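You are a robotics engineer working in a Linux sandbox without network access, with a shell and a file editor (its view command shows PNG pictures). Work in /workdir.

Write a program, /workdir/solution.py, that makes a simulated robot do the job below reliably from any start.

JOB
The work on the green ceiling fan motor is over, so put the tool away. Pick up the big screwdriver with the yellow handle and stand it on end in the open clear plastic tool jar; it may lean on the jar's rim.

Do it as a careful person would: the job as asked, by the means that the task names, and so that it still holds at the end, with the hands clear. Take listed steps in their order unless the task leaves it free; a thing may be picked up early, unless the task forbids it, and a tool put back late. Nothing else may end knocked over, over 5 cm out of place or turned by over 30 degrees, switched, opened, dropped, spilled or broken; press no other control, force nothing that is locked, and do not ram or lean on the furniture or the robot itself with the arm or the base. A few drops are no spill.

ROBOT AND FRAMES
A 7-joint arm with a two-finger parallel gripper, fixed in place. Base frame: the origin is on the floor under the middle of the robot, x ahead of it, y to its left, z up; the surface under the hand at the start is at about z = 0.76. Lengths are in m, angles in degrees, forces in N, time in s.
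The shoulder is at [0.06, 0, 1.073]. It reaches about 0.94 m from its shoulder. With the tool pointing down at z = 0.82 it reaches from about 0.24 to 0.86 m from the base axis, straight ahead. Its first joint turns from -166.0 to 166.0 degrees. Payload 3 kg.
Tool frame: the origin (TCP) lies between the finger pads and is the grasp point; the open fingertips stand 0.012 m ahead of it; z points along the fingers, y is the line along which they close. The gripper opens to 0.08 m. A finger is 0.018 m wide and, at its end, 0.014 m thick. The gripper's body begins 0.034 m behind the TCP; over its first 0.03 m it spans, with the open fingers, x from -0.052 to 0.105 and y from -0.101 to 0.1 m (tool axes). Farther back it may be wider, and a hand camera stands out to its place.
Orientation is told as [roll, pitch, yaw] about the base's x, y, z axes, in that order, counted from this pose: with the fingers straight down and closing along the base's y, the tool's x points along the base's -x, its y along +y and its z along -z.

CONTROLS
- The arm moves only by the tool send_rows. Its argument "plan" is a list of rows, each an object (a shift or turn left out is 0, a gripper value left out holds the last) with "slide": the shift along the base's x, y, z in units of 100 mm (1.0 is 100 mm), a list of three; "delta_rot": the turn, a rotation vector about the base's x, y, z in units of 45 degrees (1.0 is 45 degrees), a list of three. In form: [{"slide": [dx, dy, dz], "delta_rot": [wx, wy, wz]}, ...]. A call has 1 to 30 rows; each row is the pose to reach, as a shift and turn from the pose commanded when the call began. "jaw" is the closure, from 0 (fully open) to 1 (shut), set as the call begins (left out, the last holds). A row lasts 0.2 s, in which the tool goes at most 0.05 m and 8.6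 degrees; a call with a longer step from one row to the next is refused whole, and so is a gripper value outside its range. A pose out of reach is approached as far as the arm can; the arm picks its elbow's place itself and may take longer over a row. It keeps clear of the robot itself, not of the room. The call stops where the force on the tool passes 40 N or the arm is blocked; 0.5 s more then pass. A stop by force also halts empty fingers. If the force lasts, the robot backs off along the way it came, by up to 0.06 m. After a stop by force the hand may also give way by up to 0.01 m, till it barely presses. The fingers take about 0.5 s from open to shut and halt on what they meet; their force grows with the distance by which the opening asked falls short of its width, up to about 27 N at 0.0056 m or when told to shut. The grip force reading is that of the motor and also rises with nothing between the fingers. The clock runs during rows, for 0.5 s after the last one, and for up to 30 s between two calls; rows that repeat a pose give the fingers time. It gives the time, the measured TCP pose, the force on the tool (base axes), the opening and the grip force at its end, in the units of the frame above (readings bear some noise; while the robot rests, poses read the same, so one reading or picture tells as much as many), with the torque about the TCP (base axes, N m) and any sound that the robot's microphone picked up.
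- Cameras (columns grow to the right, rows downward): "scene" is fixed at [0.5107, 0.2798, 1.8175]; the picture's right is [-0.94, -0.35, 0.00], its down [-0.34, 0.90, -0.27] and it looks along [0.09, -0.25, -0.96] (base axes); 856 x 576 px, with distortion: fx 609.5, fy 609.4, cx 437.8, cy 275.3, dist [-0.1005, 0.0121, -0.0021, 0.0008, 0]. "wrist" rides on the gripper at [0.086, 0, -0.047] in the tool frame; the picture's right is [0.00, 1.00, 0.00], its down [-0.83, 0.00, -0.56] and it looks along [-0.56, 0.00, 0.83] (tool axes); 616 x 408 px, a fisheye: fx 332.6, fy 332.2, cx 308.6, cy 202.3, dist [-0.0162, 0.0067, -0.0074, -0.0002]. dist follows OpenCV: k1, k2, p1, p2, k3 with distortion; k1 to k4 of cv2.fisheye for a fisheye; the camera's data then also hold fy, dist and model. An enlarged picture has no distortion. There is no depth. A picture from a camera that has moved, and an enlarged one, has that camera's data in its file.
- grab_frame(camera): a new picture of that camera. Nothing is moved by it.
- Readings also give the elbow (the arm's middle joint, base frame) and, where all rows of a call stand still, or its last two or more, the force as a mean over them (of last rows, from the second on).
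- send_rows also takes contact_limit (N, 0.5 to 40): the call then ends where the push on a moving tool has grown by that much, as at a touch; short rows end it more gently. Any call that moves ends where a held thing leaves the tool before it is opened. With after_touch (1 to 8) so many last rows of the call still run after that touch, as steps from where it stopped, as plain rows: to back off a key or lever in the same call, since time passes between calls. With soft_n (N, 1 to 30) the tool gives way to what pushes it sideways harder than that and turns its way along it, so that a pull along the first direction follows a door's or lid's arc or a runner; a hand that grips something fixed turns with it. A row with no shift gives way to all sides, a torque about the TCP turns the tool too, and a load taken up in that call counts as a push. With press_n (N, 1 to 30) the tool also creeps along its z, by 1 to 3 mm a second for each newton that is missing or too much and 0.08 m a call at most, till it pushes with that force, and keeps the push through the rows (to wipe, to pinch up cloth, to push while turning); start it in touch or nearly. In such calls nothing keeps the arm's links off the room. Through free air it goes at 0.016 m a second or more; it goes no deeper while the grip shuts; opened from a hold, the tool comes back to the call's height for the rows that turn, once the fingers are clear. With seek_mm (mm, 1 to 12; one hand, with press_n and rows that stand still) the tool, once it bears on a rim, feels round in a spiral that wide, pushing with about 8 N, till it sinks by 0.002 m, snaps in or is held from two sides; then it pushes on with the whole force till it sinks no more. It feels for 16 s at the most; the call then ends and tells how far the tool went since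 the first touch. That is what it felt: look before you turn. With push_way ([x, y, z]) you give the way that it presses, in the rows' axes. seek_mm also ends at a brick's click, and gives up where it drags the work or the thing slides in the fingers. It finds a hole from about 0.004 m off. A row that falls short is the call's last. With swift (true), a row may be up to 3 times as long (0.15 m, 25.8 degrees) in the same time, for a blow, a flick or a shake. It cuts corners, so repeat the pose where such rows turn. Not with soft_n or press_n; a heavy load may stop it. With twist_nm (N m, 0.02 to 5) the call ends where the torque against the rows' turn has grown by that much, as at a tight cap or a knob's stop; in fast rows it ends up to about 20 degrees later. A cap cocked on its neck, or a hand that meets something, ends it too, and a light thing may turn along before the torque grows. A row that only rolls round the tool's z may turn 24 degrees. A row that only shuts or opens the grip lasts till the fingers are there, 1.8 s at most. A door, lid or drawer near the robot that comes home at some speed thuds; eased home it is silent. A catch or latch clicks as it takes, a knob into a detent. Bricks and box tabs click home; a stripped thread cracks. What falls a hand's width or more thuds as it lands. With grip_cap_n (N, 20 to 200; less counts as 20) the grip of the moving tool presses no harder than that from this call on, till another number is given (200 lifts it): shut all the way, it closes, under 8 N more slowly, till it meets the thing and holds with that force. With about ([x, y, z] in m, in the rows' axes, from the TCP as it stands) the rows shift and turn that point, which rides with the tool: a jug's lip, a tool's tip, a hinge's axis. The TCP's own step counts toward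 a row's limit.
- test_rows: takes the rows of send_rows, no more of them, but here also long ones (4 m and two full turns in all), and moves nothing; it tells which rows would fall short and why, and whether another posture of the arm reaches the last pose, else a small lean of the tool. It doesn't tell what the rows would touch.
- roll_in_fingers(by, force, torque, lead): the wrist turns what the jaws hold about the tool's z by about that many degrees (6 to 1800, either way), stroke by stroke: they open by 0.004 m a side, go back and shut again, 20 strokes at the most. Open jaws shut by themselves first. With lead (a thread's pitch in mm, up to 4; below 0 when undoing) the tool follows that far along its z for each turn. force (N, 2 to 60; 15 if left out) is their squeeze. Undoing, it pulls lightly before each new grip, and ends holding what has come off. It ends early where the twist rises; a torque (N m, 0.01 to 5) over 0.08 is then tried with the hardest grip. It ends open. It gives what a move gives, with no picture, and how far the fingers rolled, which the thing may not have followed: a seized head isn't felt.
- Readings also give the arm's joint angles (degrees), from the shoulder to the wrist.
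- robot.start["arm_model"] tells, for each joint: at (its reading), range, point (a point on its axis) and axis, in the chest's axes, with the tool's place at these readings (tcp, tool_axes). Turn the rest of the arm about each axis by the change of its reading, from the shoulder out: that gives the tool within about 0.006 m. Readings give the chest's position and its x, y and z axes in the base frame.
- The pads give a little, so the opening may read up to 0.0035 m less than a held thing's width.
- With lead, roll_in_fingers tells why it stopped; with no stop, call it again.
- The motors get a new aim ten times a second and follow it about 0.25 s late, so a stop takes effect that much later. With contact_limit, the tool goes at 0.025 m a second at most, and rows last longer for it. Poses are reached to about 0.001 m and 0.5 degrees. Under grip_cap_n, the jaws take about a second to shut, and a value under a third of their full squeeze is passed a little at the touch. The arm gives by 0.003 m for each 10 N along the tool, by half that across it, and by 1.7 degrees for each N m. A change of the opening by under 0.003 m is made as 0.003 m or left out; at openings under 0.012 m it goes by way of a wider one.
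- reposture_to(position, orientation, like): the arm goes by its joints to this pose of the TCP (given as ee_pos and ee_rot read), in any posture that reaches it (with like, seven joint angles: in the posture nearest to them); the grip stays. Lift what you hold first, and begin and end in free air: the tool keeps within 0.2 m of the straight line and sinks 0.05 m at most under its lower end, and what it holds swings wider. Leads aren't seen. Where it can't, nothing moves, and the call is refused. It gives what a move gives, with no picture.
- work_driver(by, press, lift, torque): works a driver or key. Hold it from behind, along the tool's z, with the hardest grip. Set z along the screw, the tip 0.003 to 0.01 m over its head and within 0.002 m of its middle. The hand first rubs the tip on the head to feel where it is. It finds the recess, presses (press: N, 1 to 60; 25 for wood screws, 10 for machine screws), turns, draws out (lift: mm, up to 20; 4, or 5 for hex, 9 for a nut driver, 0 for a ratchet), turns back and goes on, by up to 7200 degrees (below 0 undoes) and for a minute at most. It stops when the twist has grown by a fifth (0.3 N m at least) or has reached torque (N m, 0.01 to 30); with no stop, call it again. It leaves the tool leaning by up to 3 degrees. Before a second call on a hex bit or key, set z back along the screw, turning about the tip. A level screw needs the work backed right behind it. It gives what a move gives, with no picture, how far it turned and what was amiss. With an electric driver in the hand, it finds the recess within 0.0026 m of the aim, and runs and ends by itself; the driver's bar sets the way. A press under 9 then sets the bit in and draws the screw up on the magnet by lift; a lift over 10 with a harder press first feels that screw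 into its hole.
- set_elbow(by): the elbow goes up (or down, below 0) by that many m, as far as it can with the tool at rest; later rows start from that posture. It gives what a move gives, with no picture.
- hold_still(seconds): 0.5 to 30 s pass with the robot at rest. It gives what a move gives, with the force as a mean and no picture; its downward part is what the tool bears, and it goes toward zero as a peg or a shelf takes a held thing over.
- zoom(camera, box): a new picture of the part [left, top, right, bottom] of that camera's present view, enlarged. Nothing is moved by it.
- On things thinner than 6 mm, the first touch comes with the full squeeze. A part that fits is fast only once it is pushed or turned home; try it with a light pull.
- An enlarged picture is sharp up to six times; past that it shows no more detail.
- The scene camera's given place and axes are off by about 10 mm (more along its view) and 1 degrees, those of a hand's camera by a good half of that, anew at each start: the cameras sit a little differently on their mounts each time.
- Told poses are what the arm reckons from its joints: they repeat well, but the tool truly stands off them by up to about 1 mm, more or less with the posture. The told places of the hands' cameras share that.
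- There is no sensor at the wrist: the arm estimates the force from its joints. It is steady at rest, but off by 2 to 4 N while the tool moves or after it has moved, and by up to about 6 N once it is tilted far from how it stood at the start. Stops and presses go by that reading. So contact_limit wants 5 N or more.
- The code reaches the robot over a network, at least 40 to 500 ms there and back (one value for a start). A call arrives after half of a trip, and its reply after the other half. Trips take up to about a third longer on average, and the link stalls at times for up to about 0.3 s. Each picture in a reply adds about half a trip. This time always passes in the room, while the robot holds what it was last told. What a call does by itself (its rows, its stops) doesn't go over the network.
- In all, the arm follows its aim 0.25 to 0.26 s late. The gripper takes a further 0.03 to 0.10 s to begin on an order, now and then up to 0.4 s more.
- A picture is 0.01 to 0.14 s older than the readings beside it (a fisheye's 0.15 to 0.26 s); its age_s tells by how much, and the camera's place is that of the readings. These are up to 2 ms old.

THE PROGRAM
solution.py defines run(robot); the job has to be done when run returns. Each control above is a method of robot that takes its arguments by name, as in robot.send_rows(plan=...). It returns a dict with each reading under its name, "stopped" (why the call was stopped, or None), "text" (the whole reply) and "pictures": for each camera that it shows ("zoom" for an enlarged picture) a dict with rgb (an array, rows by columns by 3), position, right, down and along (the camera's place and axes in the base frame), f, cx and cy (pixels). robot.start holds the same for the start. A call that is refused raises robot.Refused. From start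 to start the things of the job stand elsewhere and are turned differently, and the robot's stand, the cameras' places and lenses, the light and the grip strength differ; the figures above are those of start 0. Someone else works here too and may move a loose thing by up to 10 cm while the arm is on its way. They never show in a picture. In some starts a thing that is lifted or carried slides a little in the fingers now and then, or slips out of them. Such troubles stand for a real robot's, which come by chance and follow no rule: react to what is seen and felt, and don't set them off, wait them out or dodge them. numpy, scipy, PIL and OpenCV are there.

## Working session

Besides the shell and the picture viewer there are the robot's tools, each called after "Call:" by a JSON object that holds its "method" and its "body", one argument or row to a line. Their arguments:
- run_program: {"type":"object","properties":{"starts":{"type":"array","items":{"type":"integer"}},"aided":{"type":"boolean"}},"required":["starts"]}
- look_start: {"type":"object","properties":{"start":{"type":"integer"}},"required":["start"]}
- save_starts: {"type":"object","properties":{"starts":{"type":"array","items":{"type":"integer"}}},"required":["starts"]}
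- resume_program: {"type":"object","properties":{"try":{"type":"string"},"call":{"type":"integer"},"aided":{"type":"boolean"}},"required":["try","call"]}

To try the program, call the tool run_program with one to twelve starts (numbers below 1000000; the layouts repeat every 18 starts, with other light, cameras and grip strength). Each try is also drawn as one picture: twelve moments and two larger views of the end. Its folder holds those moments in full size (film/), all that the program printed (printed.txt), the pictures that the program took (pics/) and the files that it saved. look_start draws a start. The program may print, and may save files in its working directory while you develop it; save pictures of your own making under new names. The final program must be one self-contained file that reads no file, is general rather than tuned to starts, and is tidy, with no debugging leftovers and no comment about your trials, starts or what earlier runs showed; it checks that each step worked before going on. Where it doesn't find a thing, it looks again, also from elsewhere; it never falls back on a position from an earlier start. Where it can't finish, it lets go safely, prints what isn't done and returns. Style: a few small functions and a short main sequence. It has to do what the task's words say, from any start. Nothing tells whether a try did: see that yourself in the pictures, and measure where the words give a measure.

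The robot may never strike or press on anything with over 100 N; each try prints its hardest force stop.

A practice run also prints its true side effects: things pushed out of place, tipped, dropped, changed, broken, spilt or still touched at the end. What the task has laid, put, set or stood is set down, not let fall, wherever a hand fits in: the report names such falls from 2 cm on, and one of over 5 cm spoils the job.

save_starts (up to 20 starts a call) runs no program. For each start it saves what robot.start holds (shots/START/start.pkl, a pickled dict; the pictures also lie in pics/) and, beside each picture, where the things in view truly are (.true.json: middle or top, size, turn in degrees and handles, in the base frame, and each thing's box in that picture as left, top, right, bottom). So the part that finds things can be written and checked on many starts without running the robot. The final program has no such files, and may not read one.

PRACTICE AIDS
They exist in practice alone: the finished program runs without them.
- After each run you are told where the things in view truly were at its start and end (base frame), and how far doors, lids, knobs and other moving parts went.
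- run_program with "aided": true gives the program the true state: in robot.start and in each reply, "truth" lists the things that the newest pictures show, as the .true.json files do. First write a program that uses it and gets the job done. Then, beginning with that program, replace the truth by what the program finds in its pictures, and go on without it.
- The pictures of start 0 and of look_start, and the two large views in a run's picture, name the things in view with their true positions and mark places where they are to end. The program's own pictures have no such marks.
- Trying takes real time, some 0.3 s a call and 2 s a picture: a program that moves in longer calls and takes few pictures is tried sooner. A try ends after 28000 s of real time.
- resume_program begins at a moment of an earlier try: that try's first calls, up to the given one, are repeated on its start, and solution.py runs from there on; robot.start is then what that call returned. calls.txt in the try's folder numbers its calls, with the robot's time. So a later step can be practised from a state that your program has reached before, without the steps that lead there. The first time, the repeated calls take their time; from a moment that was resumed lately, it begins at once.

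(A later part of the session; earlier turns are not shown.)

```bash
cd /workdir && cat dev/work.py
```

```text
"""Stand the yellow screwdriver, tip down, in the clear plastic jar.

The hand takes the handle from above near its butt, swings level so that the screwdriver hangs
upright, and lowers it from the side of the jar until the tip rests on a free part of the floor.
"""
import cv2
import numpy as np
from scipy.optimize import least_squares, minimize
from scipy.spatial.transform import Rotation

UP = np.array([0.0, 0.0, 1.0])
SHOULDER = np.array([0.06, 0.0, 0.0])
LEVEL_TOOL = np.array([[0.0, 0, 1], [0, -1, 0], [1, 0, 0]])
TABLE = 0.76
TRAVEL_HEIGHT = TABLE + 0.25
CARRY_GAP = 0.05

LENGTH = 0.245
HANDLE_RADIUS = 0.0124
# The handle's radius (second row) along its length, from the butt on (first row).
PROFILE = np.array([[0, 0.006, 0.011, 0.070, 0.078, 0.083, 0.090, 0.096, 0.100],
                    [0.0075, 0.0115, 0.0125, 0.0121, 0.0088, 0.0098, 0.0122, 0.0115, 0.007]])

JAR_FLOOR = TABLE + 0.004
RIM = TABLE + 0.18
RIM_RADIUS = 0.05

# A grip is (distance from the butt, slant, roll of the hand). The slant is the angle by which the
# tip is turned from the tool's -x toward its z; at 180 the tip points to the camera's side.
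STANDING_GRIP = (0.027, 16, 0)
SHIFTING_GRIPS = [(0.058, slant, roll) for roll in (0, 10, -10) for slant in (180, 0)]
ATTEMPTS = 7


class Setback(Exception):
    """A step did not work out."""


LOG = open('log.txt', 'w'); np.set_printoptions(suppress=True, linewidth=200)  # DEV
def log(*a): print(*[np.round(x, 4) if isinstance(x, (np.ndarray, float)) else x for x in a], file=LOG, flush=True)  # DEV
def heading(degrees):
    return np.array([np.cos(np.radians(degrees)), np.sin(np.radians(degrees)), 0.0])


def bearing(point):
    return np.degrees(np.arctan2(point[1], point[0] - SHOULDER[0]))


def nearest_turn(angle, to):
    return to + (angle - to + 180) % 360 - 180


def at_height(point, z):
    return np.array([point[0], point[1], z])


def apart(one, other):
    return np.hypot(one[0] - other[0], one[1] - other[1])


# Arm. A pose is [x, y, z, azimuth, roll, dip]: the fingers point to the azimuth, dip below the
# level (90 is straight down), and the hand is rolled about the level line along that azimuth.

def tool_axes(pose):
    return Rotation.from_euler("ZXY", pose[3:], degrees=True).as_matrix() @ LEVEL_TOOL


def shifted(pose, by):
    return np.r_[pose[:3] + by, pose[3:]]


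class Arm:
    def __init__(self, robot):
        self.robot = robot
        self.reading = robot.start
        self.pose = self.measured()
        self.held = None

    def measured(self):
        turn = Rotation.from_euler("xyz", self.reading["ee_rot"], degrees=True).as_matrix()
        turn = turn @ np.diag([-1.0, 1, -1]) @ LEVEL_TOOL.T
        pose = np.r_[self.reading["ee_pos"], Rotation.from_matrix(turn).as_euler("ZXY", degrees=True)]
        pose[3] = nearest_turn(pose[3], 180 + bearing(pose) - self.reading["joint angles"][6])
        return pose

    def rows(self, poses):
        plan, last = [], np.zeros(3)
        for pose in poses:
            turn = Rotation.from_matrix(tool_axes(pose) @ tool_axes(self.pose).T).as_rotvec(degrees=True)
            if np.linalg.norm(turn - last) > 180:
                turn *= 1 - 360 / np.linalg.norm(turn)
            last = turn
            plan.append({"slide": (10 * (pose[:3] - self.pose[:3])).tolist(), "delta_rot": (turn / 45).tolist()})
        return plan

    def path(self, goals, step, turn):
        poses = [self.pose]
        for goal in goals:
            way = goal - poses[-1]
            count = max(np.linalg.norm(way[:3]) / step, np.linalg.norm(way[3:]) / turn)
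            poses += list(np.linspace(poses[-1], goal, int(count) + 2)[1:])
        return poses[1:]

    def reaches(self, *goals):
        return "fall short" not in self.robot.test_rows(plan=self.rows(self.path(goals, 0.2, 45)))["text"]

    def go(self, *goals, step=0.035, **guard):
        """Move straight from goal to goal; returns why the arm stopped early, or None."""
        poses = self.path(goals, step, 6.5)
        for first in range(0, len(poses), 24):
            part = poses[first:first + 24]
            self.reading = self.robot.send_rows(plan=self.rows(part + part[-1:]), **guard)
            now = self.measured()
            short = np.linalg.norm(now[:3] - part[-1][:3]) > 0.006 or np.abs(now - part[-1]).max() > 3
            log('go', self.reading['time'], part[-1], (now-part[-1]), 'w', self.reading['width'], 'F', self.reading['contact_force'], 'q', self.reading['joint angles'], self.reading['stopped'])
            if self.reading["stopped"] or short:
                self.pose = now
                return self.reading["stopped"] or "out of reach"
            self.pose = part[-1]
        return None

    def move(self, *goals, **options):
        why = self.go(*goals, **options)
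        if why:
            raise Setback(f"a move was cut short ({why})")

    def rise(self):
        if self.pose[2] < TRAVEL_HEIGHT - 0.01:
            self.move(shifted(self.pose, (TRAVEL_HEIGHT - self.pose[2]) * UP))

    def jaws(self, width):
        self.reading = self.robot.send_rows(plan=[{}], jaw=1 - width / 0.08)
        log('jaws', self.reading['time'], width, self.reading['width'], self.reading['grasp_force'])

    def holds(self):
        return 0.012 < self.reading["width"] < 0.03 and self.reading["grasp_force"] > 5


# Cameras

def axes(pic):
    return np.array([pic["right"], pic["down"], pic["along"]], float)


def project(pic, points):
    x, y, z = np.moveaxis((points - pic["position"]) @ axes(pic).T, -1, 0)
    k = pic.get("dist")
    if pic.get("model") == "fisheye":
        r = np.hypot(x, y) + 1e-12
        t = np.arctan2(r, z)
        scale = t * np.polyval([*k[::-1], 1], t * t) / r
        u, v = x * scale, y * scale
    else:
        u, v = x / np.maximum(z, 1e-6), y / np.maximum(z, 1e-6)
        if k is not None:
            r2 = u * u + v * v
            radial = np.polyval([k[4], k[1], k[0], 1], np.minimum(r2, 2))
            u, v = (u * radial + 2 * k[2] * u * v + k[3] * (r2 + 2 * u * u),
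                    v * radial + 2 * k[3] * u * v + k[2] * (r2 + 2 * v * v))
    return np.stack([pic["cx"] + pic["f"] * u, pic["cy"] + pic.get("fy", pic["f"]) * v], -1)


def rays(pic, pixels):
    pixels = np.ascontiguousarray(pixels, float).reshape(-1, 1, 2)
    lens = np.array([[pic["f"], 0, pic["cx"]], [0, pic.get("fy", pic["f"]), pic["cy"]], [0, 0, 1]])
    model = cv2.fisheye if pic.get("model") == "fisheye" else cv2
    flat = model.undistortPoints(pixels, lens, np.array(pic.get("dist", np.zeros(4)), float))[:, 0]
    way = np.c_[flat, np.ones(len(flat))] @ axes(pic)
    return way / np.linalg.norm(way, axis=1, keepdims=True)


def on_level(pic, pixels, z):
    way = rays(pic, pixels)
    return pic["position"] + way * (z - pic["position"][2]) / way[:, 2:]


def plan_view(pic, centre, half, step, z):
    """The picture redrawn as a map of the level z, and the place of each of the map's cells."""
    ticks = np.arange(-half, half + step / 2, step)
    x, y = np.meshgrid(centre[0] + ticks, centre[1] + ticks)
    points = np.dstack([x, y, np.full_like(x, z)])
    return cv2.remap(pic["rgb"], np.float32(project(pic, points)), None, cv2.INTER_LINEAR), points


def log_grey(rgb):
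    return np.log(rgb.mean(axis=2, dtype=np.float32) + 10)


def blur(image, sigma):
    return cv2.GaussianBlur(np.float32(image), (0, 0), sigma)


def disc(width):
    return cv2.getStructuringElement(cv2.MORPH_ELLIPSE, (int(width) | 1,) * 2)


def ground_matches(one, other, step=0.002, reach=14):
    """Pairs of pixels that show the same patch of the table in both pictures."""
    centre = on_level(one, [one["cx"], one["cy"] - 60], TABLE)[0]
    (a, points), (b, _) = (plan_view(pic, centre, 0.36, step, TABLE) for pic in (one, other))
    seen = a.any(axis=2) & b.any(axis=2)
    a, b = (blur(log_grey(rgb), 1) - blur(log_grey(rgb), 5) for rgb in (a, b))
    peak = lambda low, top, high: (low - high) / (2 * (low - 2 * top + high) - 1e-9)
    pairs = []
    for row in range(2 * reach, len(a) - 2 * reach, 16):
        for col in range(2 * reach, len(a) - 2 * reach, 16):
            patch, window = (np.s_[row - n:row + n + 1, col - n:col + n + 1] for n in (reach, 2 * reach))
            if seen[patch].all():
                match = cv2.matchTemplate(b[window], a[patch], cv2.TM_CCOEFF_NORMED)
                _, best, _, (x, y) = cv2.minMaxLoc(match)
                if best > 0.55 and 0 < x < 2 * reach and 0 < y < 2 * reach:
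                    shift = [x - reach + peak(*match[y, x - 1:x + 2]), y - reach + peak(*match[y - 1:y + 2, x]), 0]
                    place = points[row, col]
                    pairs.append([project(one, place), project(other, place + step * np.array(shift))])
    return np.array(pairs)


class Eye:
    """The cameras. The hand camera's seat is corrected so that its views of the table agree."""

    def __init__(self, robot):
        self.robot = robot
        self.seat = np.zeros(6)
        self.views = [robot.start["pictures"]["wrist"]]
        self.matches = []
        self.between_fingers = project(self.views[0], np.array(robot.start["ee_pos"]))

    @staticmethod
    def reseated(pic, seat):
        right, down, along = Rotation.from_rotvec(seat[3:]).as_matrix() @ axes(pic)
        return {**pic, "position": pic["position"] + seat[:3] @ axes(pic), "right": right, "down": down, "along": along}

    def disagreement(self, seat):
        gaps = [project(self.reseated(other, seat), on_level(self.reseated(one, seat), pairs[:, 0], TABLE))
                - pairs[:, 1] for one, other, pairs in self.matches]
        return np.concatenate([np.arcsinh(gap.ravel() / 0.5) for gap in gaps] + [seat / np.repeat([0.001, 0.003], 3)])

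    def learn(self, pic):
        for view in self.views:
            pairs = ground_matches(self.reseated(pic, self.seat), self.reseated(view, self.seat))
            if len(pairs) >= 15:
                self.matches.append((pic, view, pairs))
        self.views.append(pic)
        self.seat = least_squares(self.disagreement, self.seat, x_scale=0.005).x
        log('seat', self.seat, [len(m[2]) for m in self.matches], np.median(abs(self.disagreement(self.seat))))

    def look(self, learn=False):
        pic = self.robot.grab_frame(camera="wrist")["pictures"]["wrist"]
        if learn and len(self.views) < 6:
            self.learn(pic)
        return self.reseated(pic, self.seat)

    def close_up(self, pixel, half):
        pixel = np.clip(pixel, half, np.array(self.views[0]["rgb"].shape[1::-1]) - half)
        box = [int(v) for v in (*(pixel - half), *(pixel + half))]
        return self.reseated(self.robot.zoom(camera="wrist", box=box)["pictures"]["zoom"], self.seat)

    def overview(self):
        return self.robot.grab_frame(camera="scene")["pictures"]["scene"]


# Finding the screwdriver

def yellow(rgb):
    hsv = cv2.cvtColor(cv2.GaussianBlur(rgb, (0, 0), 0.6), cv2.COLOR_RGB2HSV)
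    return cv2.morphologyEx(cv2.inRange(hsv, (12, 110, 40), (33, 255, 255)), cv2.MORPH_CLOSE, np.ones((3, 3), np.uint8))


def yellow_outlines(pic):
    mask = yellow(pic["rgb"])
    outlines = [c[:, 0] for c in cv2.findContours(mask, cv2.RETR_EXTERNAL, cv2.CHAIN_APPROX_NONE)[0]]
    inner = [c[((c > 1) & (c < np.array(mask.shape[::-1]) - 2)).all(axis=1)] for c in outlines]
    return [c[::1 + len(c) // 150].copy() for c in inner if len(c) > 40]


def outline_misfit(pic, sight, butt, axis):
    """By how many mm each line of sight passes outside a handle at this place."""
    offset = pic["position"] - butt
    slant = sight @ axis
    depth = (slant * (offset @ axis) - sight @ offset) / np.maximum(1 - slant ** 2, 1e-3)
    nearest = np.clip(offset @ axis + depth * slant, 0, PROFILE[0, -1])
    depth = nearest * slant - sight @ offset
    points = offset + (depth[:, None] + np.linspace(-0.04, 0.04, 81))[..., None] * sight[:, None]
    along = points @ axis
    across = np.linalg.norm(points - along[..., None] * axis, axis=2)
    beyond = np.maximum(-along, along - PROFILE[0, -1])
    return 1000 * np.maximum(across - np.interp(along, *PROFILE), beyond).min(axis=1)


def shaft_contrast(pic, butt, yaw):
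    """How clearly a thin bar runs on from the handle."""
    along, across = np.meshgrid(np.linspace(0.11, 0.21, 50), [-0.008, 0, 0.008])
    grey, best = log_grey(pic["rgb"]), 0
    for way in yaw + np.linspace(-3, 3, 13):
        points = butt + along[..., None] * heading(way) + across[..., None] * heading(way + 90) - 0.002 * UP
        left, middle, right = cv2.remap(grey, np.float32(project(pic, points)), None, cv2.INTER_LINEAR)
        best = max(best, np.median(middle - np.maximum(left, right)), np.median(np.minimum(left, right) - middle))
    return best


def lying_screwdriver(pic):
    """The butt's place and the heading from butt to tip, or None."""
    z, found = TABLE + HANDLE_RADIUS, []
    for outline in yellow_outlines(pic):
        sight = rays(pic, outline)
        if sight[:, 2].max() > -0.25:
            continue
        middle, sides, angle = cv2.minAreaRect(np.float32(1000 * on_level(pic, outline, z)[:, :2]))
        if not (80 < max(sides) < 140 and 15 < min(sides) < 45):
            continue
        misfit = lambda v: outline_misfit(pic, sight, at_height(v, z), heading(v[2])) - np.clip(v[3], -2, 2)
        for yaw in angle + 90 * (sides[1] > sides[0]) + np.array([0, 180]):
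            guess = [*(np.array(middle) / 1000 - 0.05 * heading(yaw)[:2]), yaw, 0.1]
            fit = least_squares(misfit, guess, loss="soft_l1", f_scale=0.7, x_scale="jac", max_nfev=40)
            error, butt = np.abs(fit.fun).mean(), at_height(fit.x, z)
            log('lying?', error, shaft_contrast(pic, butt, fit.x[2]), fit.x)
            if error < 1.6:
                found.append((error - 2 * shaft_contrast(pic, butt, fit.x[2]), butt, fit.x[2]))
    return min(found, key=lambda f: f[0])[1:] if found else None


def held_axis(slant):
    return np.array([-np.cos(np.radians(slant)), 0, np.sin(np.radians(slant))])


def handle_evidence(rgb):
    """From 1 where a pixel is as warm as the handle to -1 where it is grey; glints count little."""
    warmth = blur(np.log((rgb[..., 0] + 20.0) / (rgb[..., 2] + 20.0)), 1.5)
    evidence = np.clip((warmth - np.median(warmth[warmth <= max(0.3, warmth.min())]) - 0.18) / 0.1, -1, 1)
    return np.float32(evidence * np.where(rgb.min(axis=2) > 235, 0.2, 1))


def held_handle(pic, pose):
    """How the handle sits in the fingers: the butt's place in the tool frame and the slant, or None."""
    evidence, turn = handle_evidence(pic["rgb"]), tool_axes(pose)
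    rings = np.array([[along, *(r * heading(a)[:2])] for along, r in PROFILE.T for a in range(0, 360, 10)])

    def cover(v):
        points = v[:3] / 1000 + rings @ [held_axis(v[3]), [0, 1, 0], held_axis(v[3] + 90)]
        hull = cv2.convexHull(np.int32(16 * project(pic, pose[:3] + points @ turn.T).clip(-2000, 2000)))
        return cv2.fillConvexPoly(np.zeros_like(evidence), hull, 1, shift=4)

    def fit(slant):
        guess = np.r_[-1000 * STANDING_GRIP[0] * held_axis(slant) + [0, 0, 3], slant]
        return minimize(lambda v: -np.vdot(cover(v), evidence), guess, method="Nelder-Mead",
                        options={"initial_simplex": guess + 3 * np.eye(5, 4), "xatol": 0.05, "fatol": 5})

    best = min(map(fit, (10, 17, 24, 38)), key=lambda f: f.fun)
    log('held', best.x, 'from butt', -best.x[:3] @ held_axis(best.x[3]), 'fill', -best.fun / max(cover(best.x).sum(), 1))
    fits = -best.fun > 0.75 * cover(best.x).sum() and abs(best.x[1]) < 8
    return (best.x[:3] / 1000, best.x[3]) if fits else None


# Finding the jar

def find_mouth(pic, centre, half, step=0.002):
    """The best place for the jar's bright, colourless neck ring, and how well it shows there."""
    r = np.hypot(*np.mgrid[-0.07:0.0701:step, -0.07:0.0701:step])
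    ring, inside, outside = (np.exp(-((r - k * RIM_RADIUS) / 0.002) ** 2) for k in (1, 0.7, 1.25))
    kernel = ring / ring.sum() - 0.5 * inside / inside.sum() - 0.5 * outside / outside.sum()
    score = 0
    for z in (RIM - 0.014, RIM - 0.007, RIM):
        rgb, points = plan_view(pic, centre, half + 0.07, step, z)
        ridges = cv2.morphologyEx(blur(log_grey(rgb), 0.8), cv2.MORPH_TOPHAT, disc(0.026 / step))
        score = score + cv2.filter2D(np.minimum(ridges / 0.5, 1), -1, kernel) / 3
    coloured = np.ptp(rgb, axis=2) > 0.3 * rgb.max(axis=2)
    score -= 0.5 * cv2.filter2D(np.float32(coloured), -1, (r < 0.06) / (r < 0.06).sum())
    score[np.abs(points - at_height(centre, RIM)).max(axis=2) > half] = -1
    best = np.unravel_index(score.argmax(), score.shape)
    log('mouth', points[best], score[best])
    return points[best], score[best]


def free_spot(pic, jar, step=0.0005):
    """The emptiest place on the jar's floor, from the jar's middle."""
    rgb, points = plan_view(pic, jar, 0.07, step, JAR_FLOOR + 0.004)
    offsets = points - at_height(jar, JAR_FLOOR + 0.004)
    radius = np.linalg.norm(offsets, axis=2)
    floor = radius < RIM_RADIUS
    shades = blur(np.log(rgb + 10.0), 1)
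    edges = np.linalg.norm(np.gradient(shades, axis=(0, 1)), axis=0).max(axis=2)
    tint = shades - shades.mean(axis=2, keepdims=True)
    odd = np.linalg.norm(tint - np.median(tint[floor], axis=0), axis=2)
    marks = np.clip(np.maximum(edges / np.median(edges[floor]) / 2, odd / 0.04) - 1, 0, 1) * floor
    things = cv2.morphologyEx(np.minimum(2 * blur(marks, 1.5), 1), cv2.MORPH_CLOSE, disc(0.01 / step))
    clutter = np.where(radius < 0.038, blur(things, 0.007 / step), np.inf)
    return offsets[np.unravel_index(clutter.argmin(), clutter.shape)]


def stands_in_jar(pic, jar, step=0.001):
    """Whether the handle shows over the rim, as wide as it must look at that height."""
    rgb, _ = plan_view(pic, jar, 0.085, step, RIM + 0.03)
    radius = step * cv2.distanceTransform(np.pad(yellow(rgb), 1), cv2.DIST_L2, 5).max()
    log('standing?', radius)
    return radius > 0.85 * HANDLE_RADIUS


# Poses

def open_place(jar):
    """The open part of the table before the jar, where the hand and the screwdriver turn freely."""
    return SHOULDER + 0.57 * heading(bearing(jar) + 27)


def facing(jar, distance, z, dip):
    """A pose that faces the jar from its left, the side on which the wrist lets the hand lie level."""
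    azimuth = 360 + bearing(jar) - 64
    return np.r_[at_height(jar, z) - distance * heading(azimuth), azimuth, 0, dip]


def lookout(jar, dip):
    return np.r_[at_height(open_place(jar), TABLE + 0.42) - 0.06 * heading(bearing(jar)), facing(jar, 0, 0, dip)[3:]]


def search_poses(arm):
    for way in (bearing(arm.pose), 30, 0, 55, -30):
        yield np.r_[SHOULDER + 0.48 * heading(way) + (TABLE + 0.5) * UP, 300 + way, 0, 60]


def grip_pose(butt, yaw, grip):
    from_butt, slant, roll = grip
    point = butt + from_butt * heading(yaw) + (0.003 + 0.0005 * abs(roll)) * UP
    return np.r_[point, nearest_turn(yaw + 180 * (slant < 90), bearing(point) + 225), roll, 90 + slant % 180]


def clear_of_jar(pose, jar):
    """Whether the body of the hand, pointing down, passes beside the jar."""
    ahead, aside = (abs((jar - pose[:3] - 0.025 * heading(pose[3])) @ heading(pose[3] + a)) for a in (0, 90))
    return np.hypot(max(ahead - 0.095, 0), max(aside - 0.1, 0)) > RIM_RADIUS + 0.018


def ends(held, turn):
    """The butt and the tip, from the TCP in the base's axes, with the hand turned so."""
    butt, slant = held
    return np.array([butt, butt + LENGTH * held_axis(slant)]) @ tool_axes(np.r_[0, 0, 0, turn]).T


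def hovering_pose(held, place, turn, gap):
    """The pose that holds the screwdriver's middle over a place, a gap above the table."""
    butt, tip = ends(held, turn)
    return np.r_[at_height(place - (butt + tip) / 2, TABLE + gap - min(butt[2] - HANDLE_RADIUS, tip[2])), turn]


def standing_pose(held, jar, tip, over):
    """The pose that puts the tip at a point, with the screwdriver leaning to pass through another."""
    azimuth = facing(jar, 0, 0, 0)[3]
    back = (over - tip) / np.linalg.norm(over - tip)
    roll = -np.degrees(np.arctan2(back @ heading(azimuth + 90), back[2]))
    turn = [azimuth, roll, held[1] + np.degrees(np.arcsin(back @ heading(azimuth)))]
    return np.r_[tip - ends(held, turn)[1], turn]


# Looking at the jar

def spot_jar(arm, eye):
    middle = SHOULDER + 0.5 * heading(0)
    jar, score = find_mouth(eye.overview(), middle, 0.55)
    for pose in search_poses(arm):
        if score > 0.35:
            break
        arm.move(pose)
        jar, score = max((find_mouth(pic, middle, 0.55) for pic in (eye.overview(), eye.look())), key=lambda f: f[1])
    if score <= 0.35:
        raise Setback("the jar was not found")
    return jar


def see_jar(pic, jar):
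    jar, score = find_mouth(pic, jar, 0.13, step=0.001)
    if score < 0.3:
        raise Setback("the jar is not where it was seen")
    return jar


def face_jar(arm, eye):
    """Bring the camera before the jar; returns its mouth's middle and whether the screwdriver is in it."""
    jar = spot_jar(arm, eye)
    arm.move(lookout(jar, 60), facing(jar, 0.2, RIM + 0.18, 40))
    pic = eye.look(learn=True)
    jar = see_jar(pic, jar)
    return jar, stands_in_jar(pic, jar)


def look_into_jar(arm, eye, jar):
    """Returns the mouth's middle as seen from straight above, and a free spot on the floor."""
    arm.move(facing(jar, 0.09, RIM + 0.1, 40))
    arm.move(facing(jar, 0.045, RIM + 0.1, 40), contact_limit=8)
    pic = eye.look(learn=True)
    seen = see_jar(pic, jar)
    if apart(seen, jar) > 0.025:
        raise Setback("the jar has been moved")
    spot = free_spot(eye.close_up(project(pic, at_height(seen, JAR_FLOOR)), 70), seen)
    log('spot', spot)
    arm.move(facing(seen, 0.2, RIM + 0.16, 40), lookout(seen, 85))
    return seen, spot


def check_jar(eye, jar, partly_hidden=False):
    seen, score = find_mouth(eye.look(), jar, 0.13, step=0.001)
    log('jar moved', seen - jar, score)
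    if apart(seen, jar) > 0.015 and (score > 0.3 or not partly_hidden):
        raise Setback("the jar has been moved")


# Handling the screwdriver

def find_screwdriver(arm, eye):
    look = lambda: lying_screwdriver(eye.look()) or lying_screwdriver(eye.overview())
    lying = look()
    for pose in search_poses(arm):
        if lying:
            break
        arm.move(pose)
        lying = look()
    if not lying:
        raise Setback("the screwdriver was not found")
    return lying


def choose_grip(arm, lying, jar):
    """The grip for standing the screwdriver up if it can be had, else one for laying it handier."""
    for grip in [STANDING_GRIP] + SHIFTING_GRIPS:
        pose = grip_pose(*lying, grip)
        if clear_of_jar(pose, jar) and arm.reaches(above(pose), pose):
            log('grip', grip, pose)
            return grip
    raise Setback("the screwdriver is out of reach")


def above(pose):
    return np.r_[at_height(pose, TRAVEL_HEIGHT), pose[3], 0, 88]


def close_in(arm, eye, jar):
    """Bring the open fingers round the handle, looking again on the way; returns the grip."""
    lying = find_screwdriver(arm, eye)
    for _ in range(4):
        grip = choose_grip(arm, lying, jar)
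        aim = grip_pose(*lying, grip)
        for high, slack in ((True, 0.025), (False, 0.008)):
            arm.move(above(aim) if high else shifted(aim, 0.08 * UP))
            lying = lying_screwdriver(eye.look(learn=high))
            before, aim = aim, grip_pose(*lying, grip) if lying else None
            if aim is None or apart(aim, before) > slack or abs(aim[3] - before[3]) > 8:
                break
        else:
            arm.jaws(0.05)
            arm.move(shifted(aim, 0.045 * UP))
            arm.move(aim, step=0.005, contact_limit=8)
            return grip
        arm.rise()
        lying = lying or find_screwdriver(arm, eye)
    raise Setback("the screwdriver does not lie still")


def check_hold(arm, eye):
    """Measure how the screwdriver sits in the fingers now; it must still be fit for standing up."""
    held = held_handle(eye.close_up(eye.between_fingers, 80), arm.measured()) if arm.holds() else None
    if not held:
        raise Setback("the handle is not between the fingers")
    arm.held = butt, slant = held
    if not (0.014 < -butt @ held_axis(slant) < 0.038 and 7 < slant < 27):
        raise Setback("the screwdriver has slid in the fingers")
    return held


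def carry(arm, jar, azimuth, dip):
    """Take the screwdriver to the open part of the table and turn it there, keeping it low."""
    hover = lambda turn, gap=CARRY_GAP: hovering_pose(arm.held, open_place(jar), turn, gap)
    start, goal = arm.pose[3:], np.array([azimuth, 0, dip])
    by_jar = apart(arm.pose[:3] + ends(arm.held, start).mean(axis=0), jar) < 0.25
    z = max(arm.pose[2], hover(start, RIM + 0.025 - TABLE if by_jar else CARRY_GAP)[2])
    start = start + [np.clip(azimuth - start[0], -25, 25), 0, 0]
    across = [np.r_[pose[:2], z, pose[3:]] for pose in (arm.pose, hover(start))]
    count = int(np.linalg.norm(goal - start) / 24) + 2
    arm.move(*across, *map(hover, np.linspace(start, goal, count)), step=0.025)


def set_down(arm):
    """Lower the screwdriver until it rests, and let go."""
    arm.go(np.r_[arm.pose[:2], hovering_pose(arm.held, arm.pose[:3], arm.pose[3:], -0.003)[2:]], contact_limit=6)
    arm.jaws(0.05)


def lay_handy(arm, jar):
    """Lay the screwdriver on the open table, turned out of the wrist's blind angle."""
    slant = arm.held[1]
    ahead = nearest_turn(arm.pose[3] + 180 * (slant > 90) - bearing(open_place(jar)), 225)
    carry(arm, jar, arm.pose[3] + np.clip(ahead, 120, 320) - ahead, 90 + np.clip(slant % 180, 0, 22))
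    set_down(arm)
    arm.rise()
    arm.jaws(0.08)


def pick_up(arm, eye, jar):
    for _ in range(3):
        from_butt, slant, _ = grip = close_in(arm, eye, jar)
        arm.jaws(0)
        if not arm.holds():
            raise Setback("the fingers missed the handle")
        arm.held = -from_butt * held_axis(slant), slant
        if grip == STANDING_GRIP:
            check_hold(arm, eye)
            return
        lay_handy(arm, jar)
    raise Setback("there is no fit grip on the screwdriver")


def hold_over_jar(arm, eye, jar, spot):
    azimuth = facing(jar, 0, 0, 0)[3]
    carry(arm, jar, azimuth, arm.pose[5])
    carry(arm, jar, azimuth, arm.held[1])
    entry = jar + 0.025 * UP + 0.3 * spot
    over = standing_pose(check_hold(arm, eye), jar, entry, entry + UP)
    arm.move(shifted(over, -0.28 * heading(azimuth)), shifted(over, -0.17 * heading(azimuth)))
    check_jar(eye, jar)
    arm.move(standing_pose(check_hold(arm, eye), jar, entry, entry + UP), step=0.025)


def stand_in_jar(arm, eye, jar, spot):
    """Lower the tip onto the spot, lean the handle toward the far side of the rim, and let go."""
    floor = at_height(jar + spot, JAR_FLOOR)
    for tip, over in ((jar + 0.5 * spot - 0.07 * UP, jar + 0.15 * UP), (floor + 0.03 * UP, jar - 0.2 * spot)):
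        arm.move(standing_pose(check_hold(arm, eye), jar, tip, over), contact_limit=7)
    check_jar(eye, jar, partly_hidden=True)
    rest = standing_pose(check_hold(arm, eye), jar, floor, jar - 0.4 * spot)
    arm.move(shifted(rest, 0.013 * UP), contact_limit=7)
    arm.go(shifted(rest, -0.01 * UP), step=0.001, contact_limit=5)
    log('touch', arm.pose[2] - rest[2])
    for width in (0.03, 0.042, 0.056, 0.08):
        arm.jaws(width)


def free_hand(arm, jar):
    """Bring the hand back into the open, empty; a screwdriver still in it is laid on the table."""
    if arm.holds() and arm.pose[2] > TABLE + 0.03:
        lay_handy(arm, jar)
    elif arm.pose[5] < 60 and apart(arm.pose, jar) < 0.12:
        arm.move(shifted(arm.pose, 0.02 * UP - 0.08 * heading(arm.pose[3])), step=0.01)
    elif arm.pose[2] < TABLE + 0.1:
        arm.jaws(0.05)
    arm.rise()
    arm.jaws(0.08)
    arm.move(lookout(jar, 60))


def run(robot):
    arm, eye = Arm(robot), Eye(robot)
    jar = None
    for attempt in range(ATTEMPTS + 1):
        try:
            if jar is not None:
                free_hand(arm, jar)
            jar, done = face_jar(arm, eye)
            if done:
                print("The screwdriver stands in the jar.")
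                return
            if attempt < ATTEMPTS:
                jar, spot = look_into_jar(arm, eye, jar)
                pick_up(arm, eye, jar)
                hold_over_jar(arm, eye, jar, spot)
                stand_in_jar(arm, eye, jar, spot)
        except (Setback, robot.Refused) as why:
            print("Setback:", why)
            log("SETBACK", arm.reading['time'], why)
    if arm.holds():
        set_down(arm)
        arm.go(shifted(arm.pose, 0.15 * UP))
    print("Not done: the screwdriver does not stand in the jar.")
```

```bash
cd /workdir && cat dev/strip.py dev/sum.sh; ls runs | tail -20
```

```text
import re
out=[l for l in open('/workdir/dev/work.py') if not l.rstrip().endswith('# DEV') and not re.match(r'\s*log\(',l)]
open('/workdir/solution.py','w').write(''.join(out))
#!/bin/bash
# usage: sum.sh RUNNO  -> compact summary
for d in /workdir/runs/$1_*; do python3 - $d <<'P'
import sys,re,numpy as np
d=sys.argv[1]; t=open(d+'/log.txt').read()
H=[(float(v.split()[3]),float(b),float(f)) for v,b,f in re.findall(r'held \[(.*?)\] from butt (\S+) fill (\S+)',t)]
print(d.split('/')[-1],'grips',re.findall(r'grip \((.*?)\)',t),'spot',[' '.join(x.split()[:2]) for x in re.findall(r'spot \[(.*?)\]',t)],'touch',re.findall(r'touch (\S+)',t),'stand',[x[:6] for x in re.findall(r'standing\? (\S+)',t)])
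print('   slant',[round(h[0],1) for h in H],'butt',[round(h[1]) for h in H],'fill>=',round(min([h[2] for h in H]+[1]),2),'jar',[(round(1000*np.linalg.norm(np.array(v.split(),float))),s[:4]) for v,s in re.findall(r'jar moved \[(.*?)\] (\S+)',t)])
L=t.split('\n'); g=0
for i,l in enumerate(L):
    m=re.match(r'jaws (\S+) 0 ',l)
    if m: g=float(m.group(1))
    if l.startswith('SETBACK'): print('   ',l[:110],'| since grip %.1f'%(float(l.split()[1])-g),'|',[x for x in L[:i] if x.startswith('go')][-1][:130])
P
done
009_start11
009_start13
009_start14
009_start7
009_start8
010_start10
010_start11
010_start13
010_start14
010_start15
010_start16
010_start17
010_start7
010_start8
011_start12
011_start13
011_start2
011_start4
011_start5
011_start9
```

```bash
cd /workdir && python3 - <<'P'
s=open('dev/work.py').read()
s=s.replace("ATTEMPTS = 7","ATTEMPTS = 12")
s=s.replace("(score > 0.3 or not partly_hidden)","(score > 0.42 or not partly_hidden)")
open('dev/work.py','w').write(s)
P
cp dev/work.py solution.py
```

```text
(no output)
```

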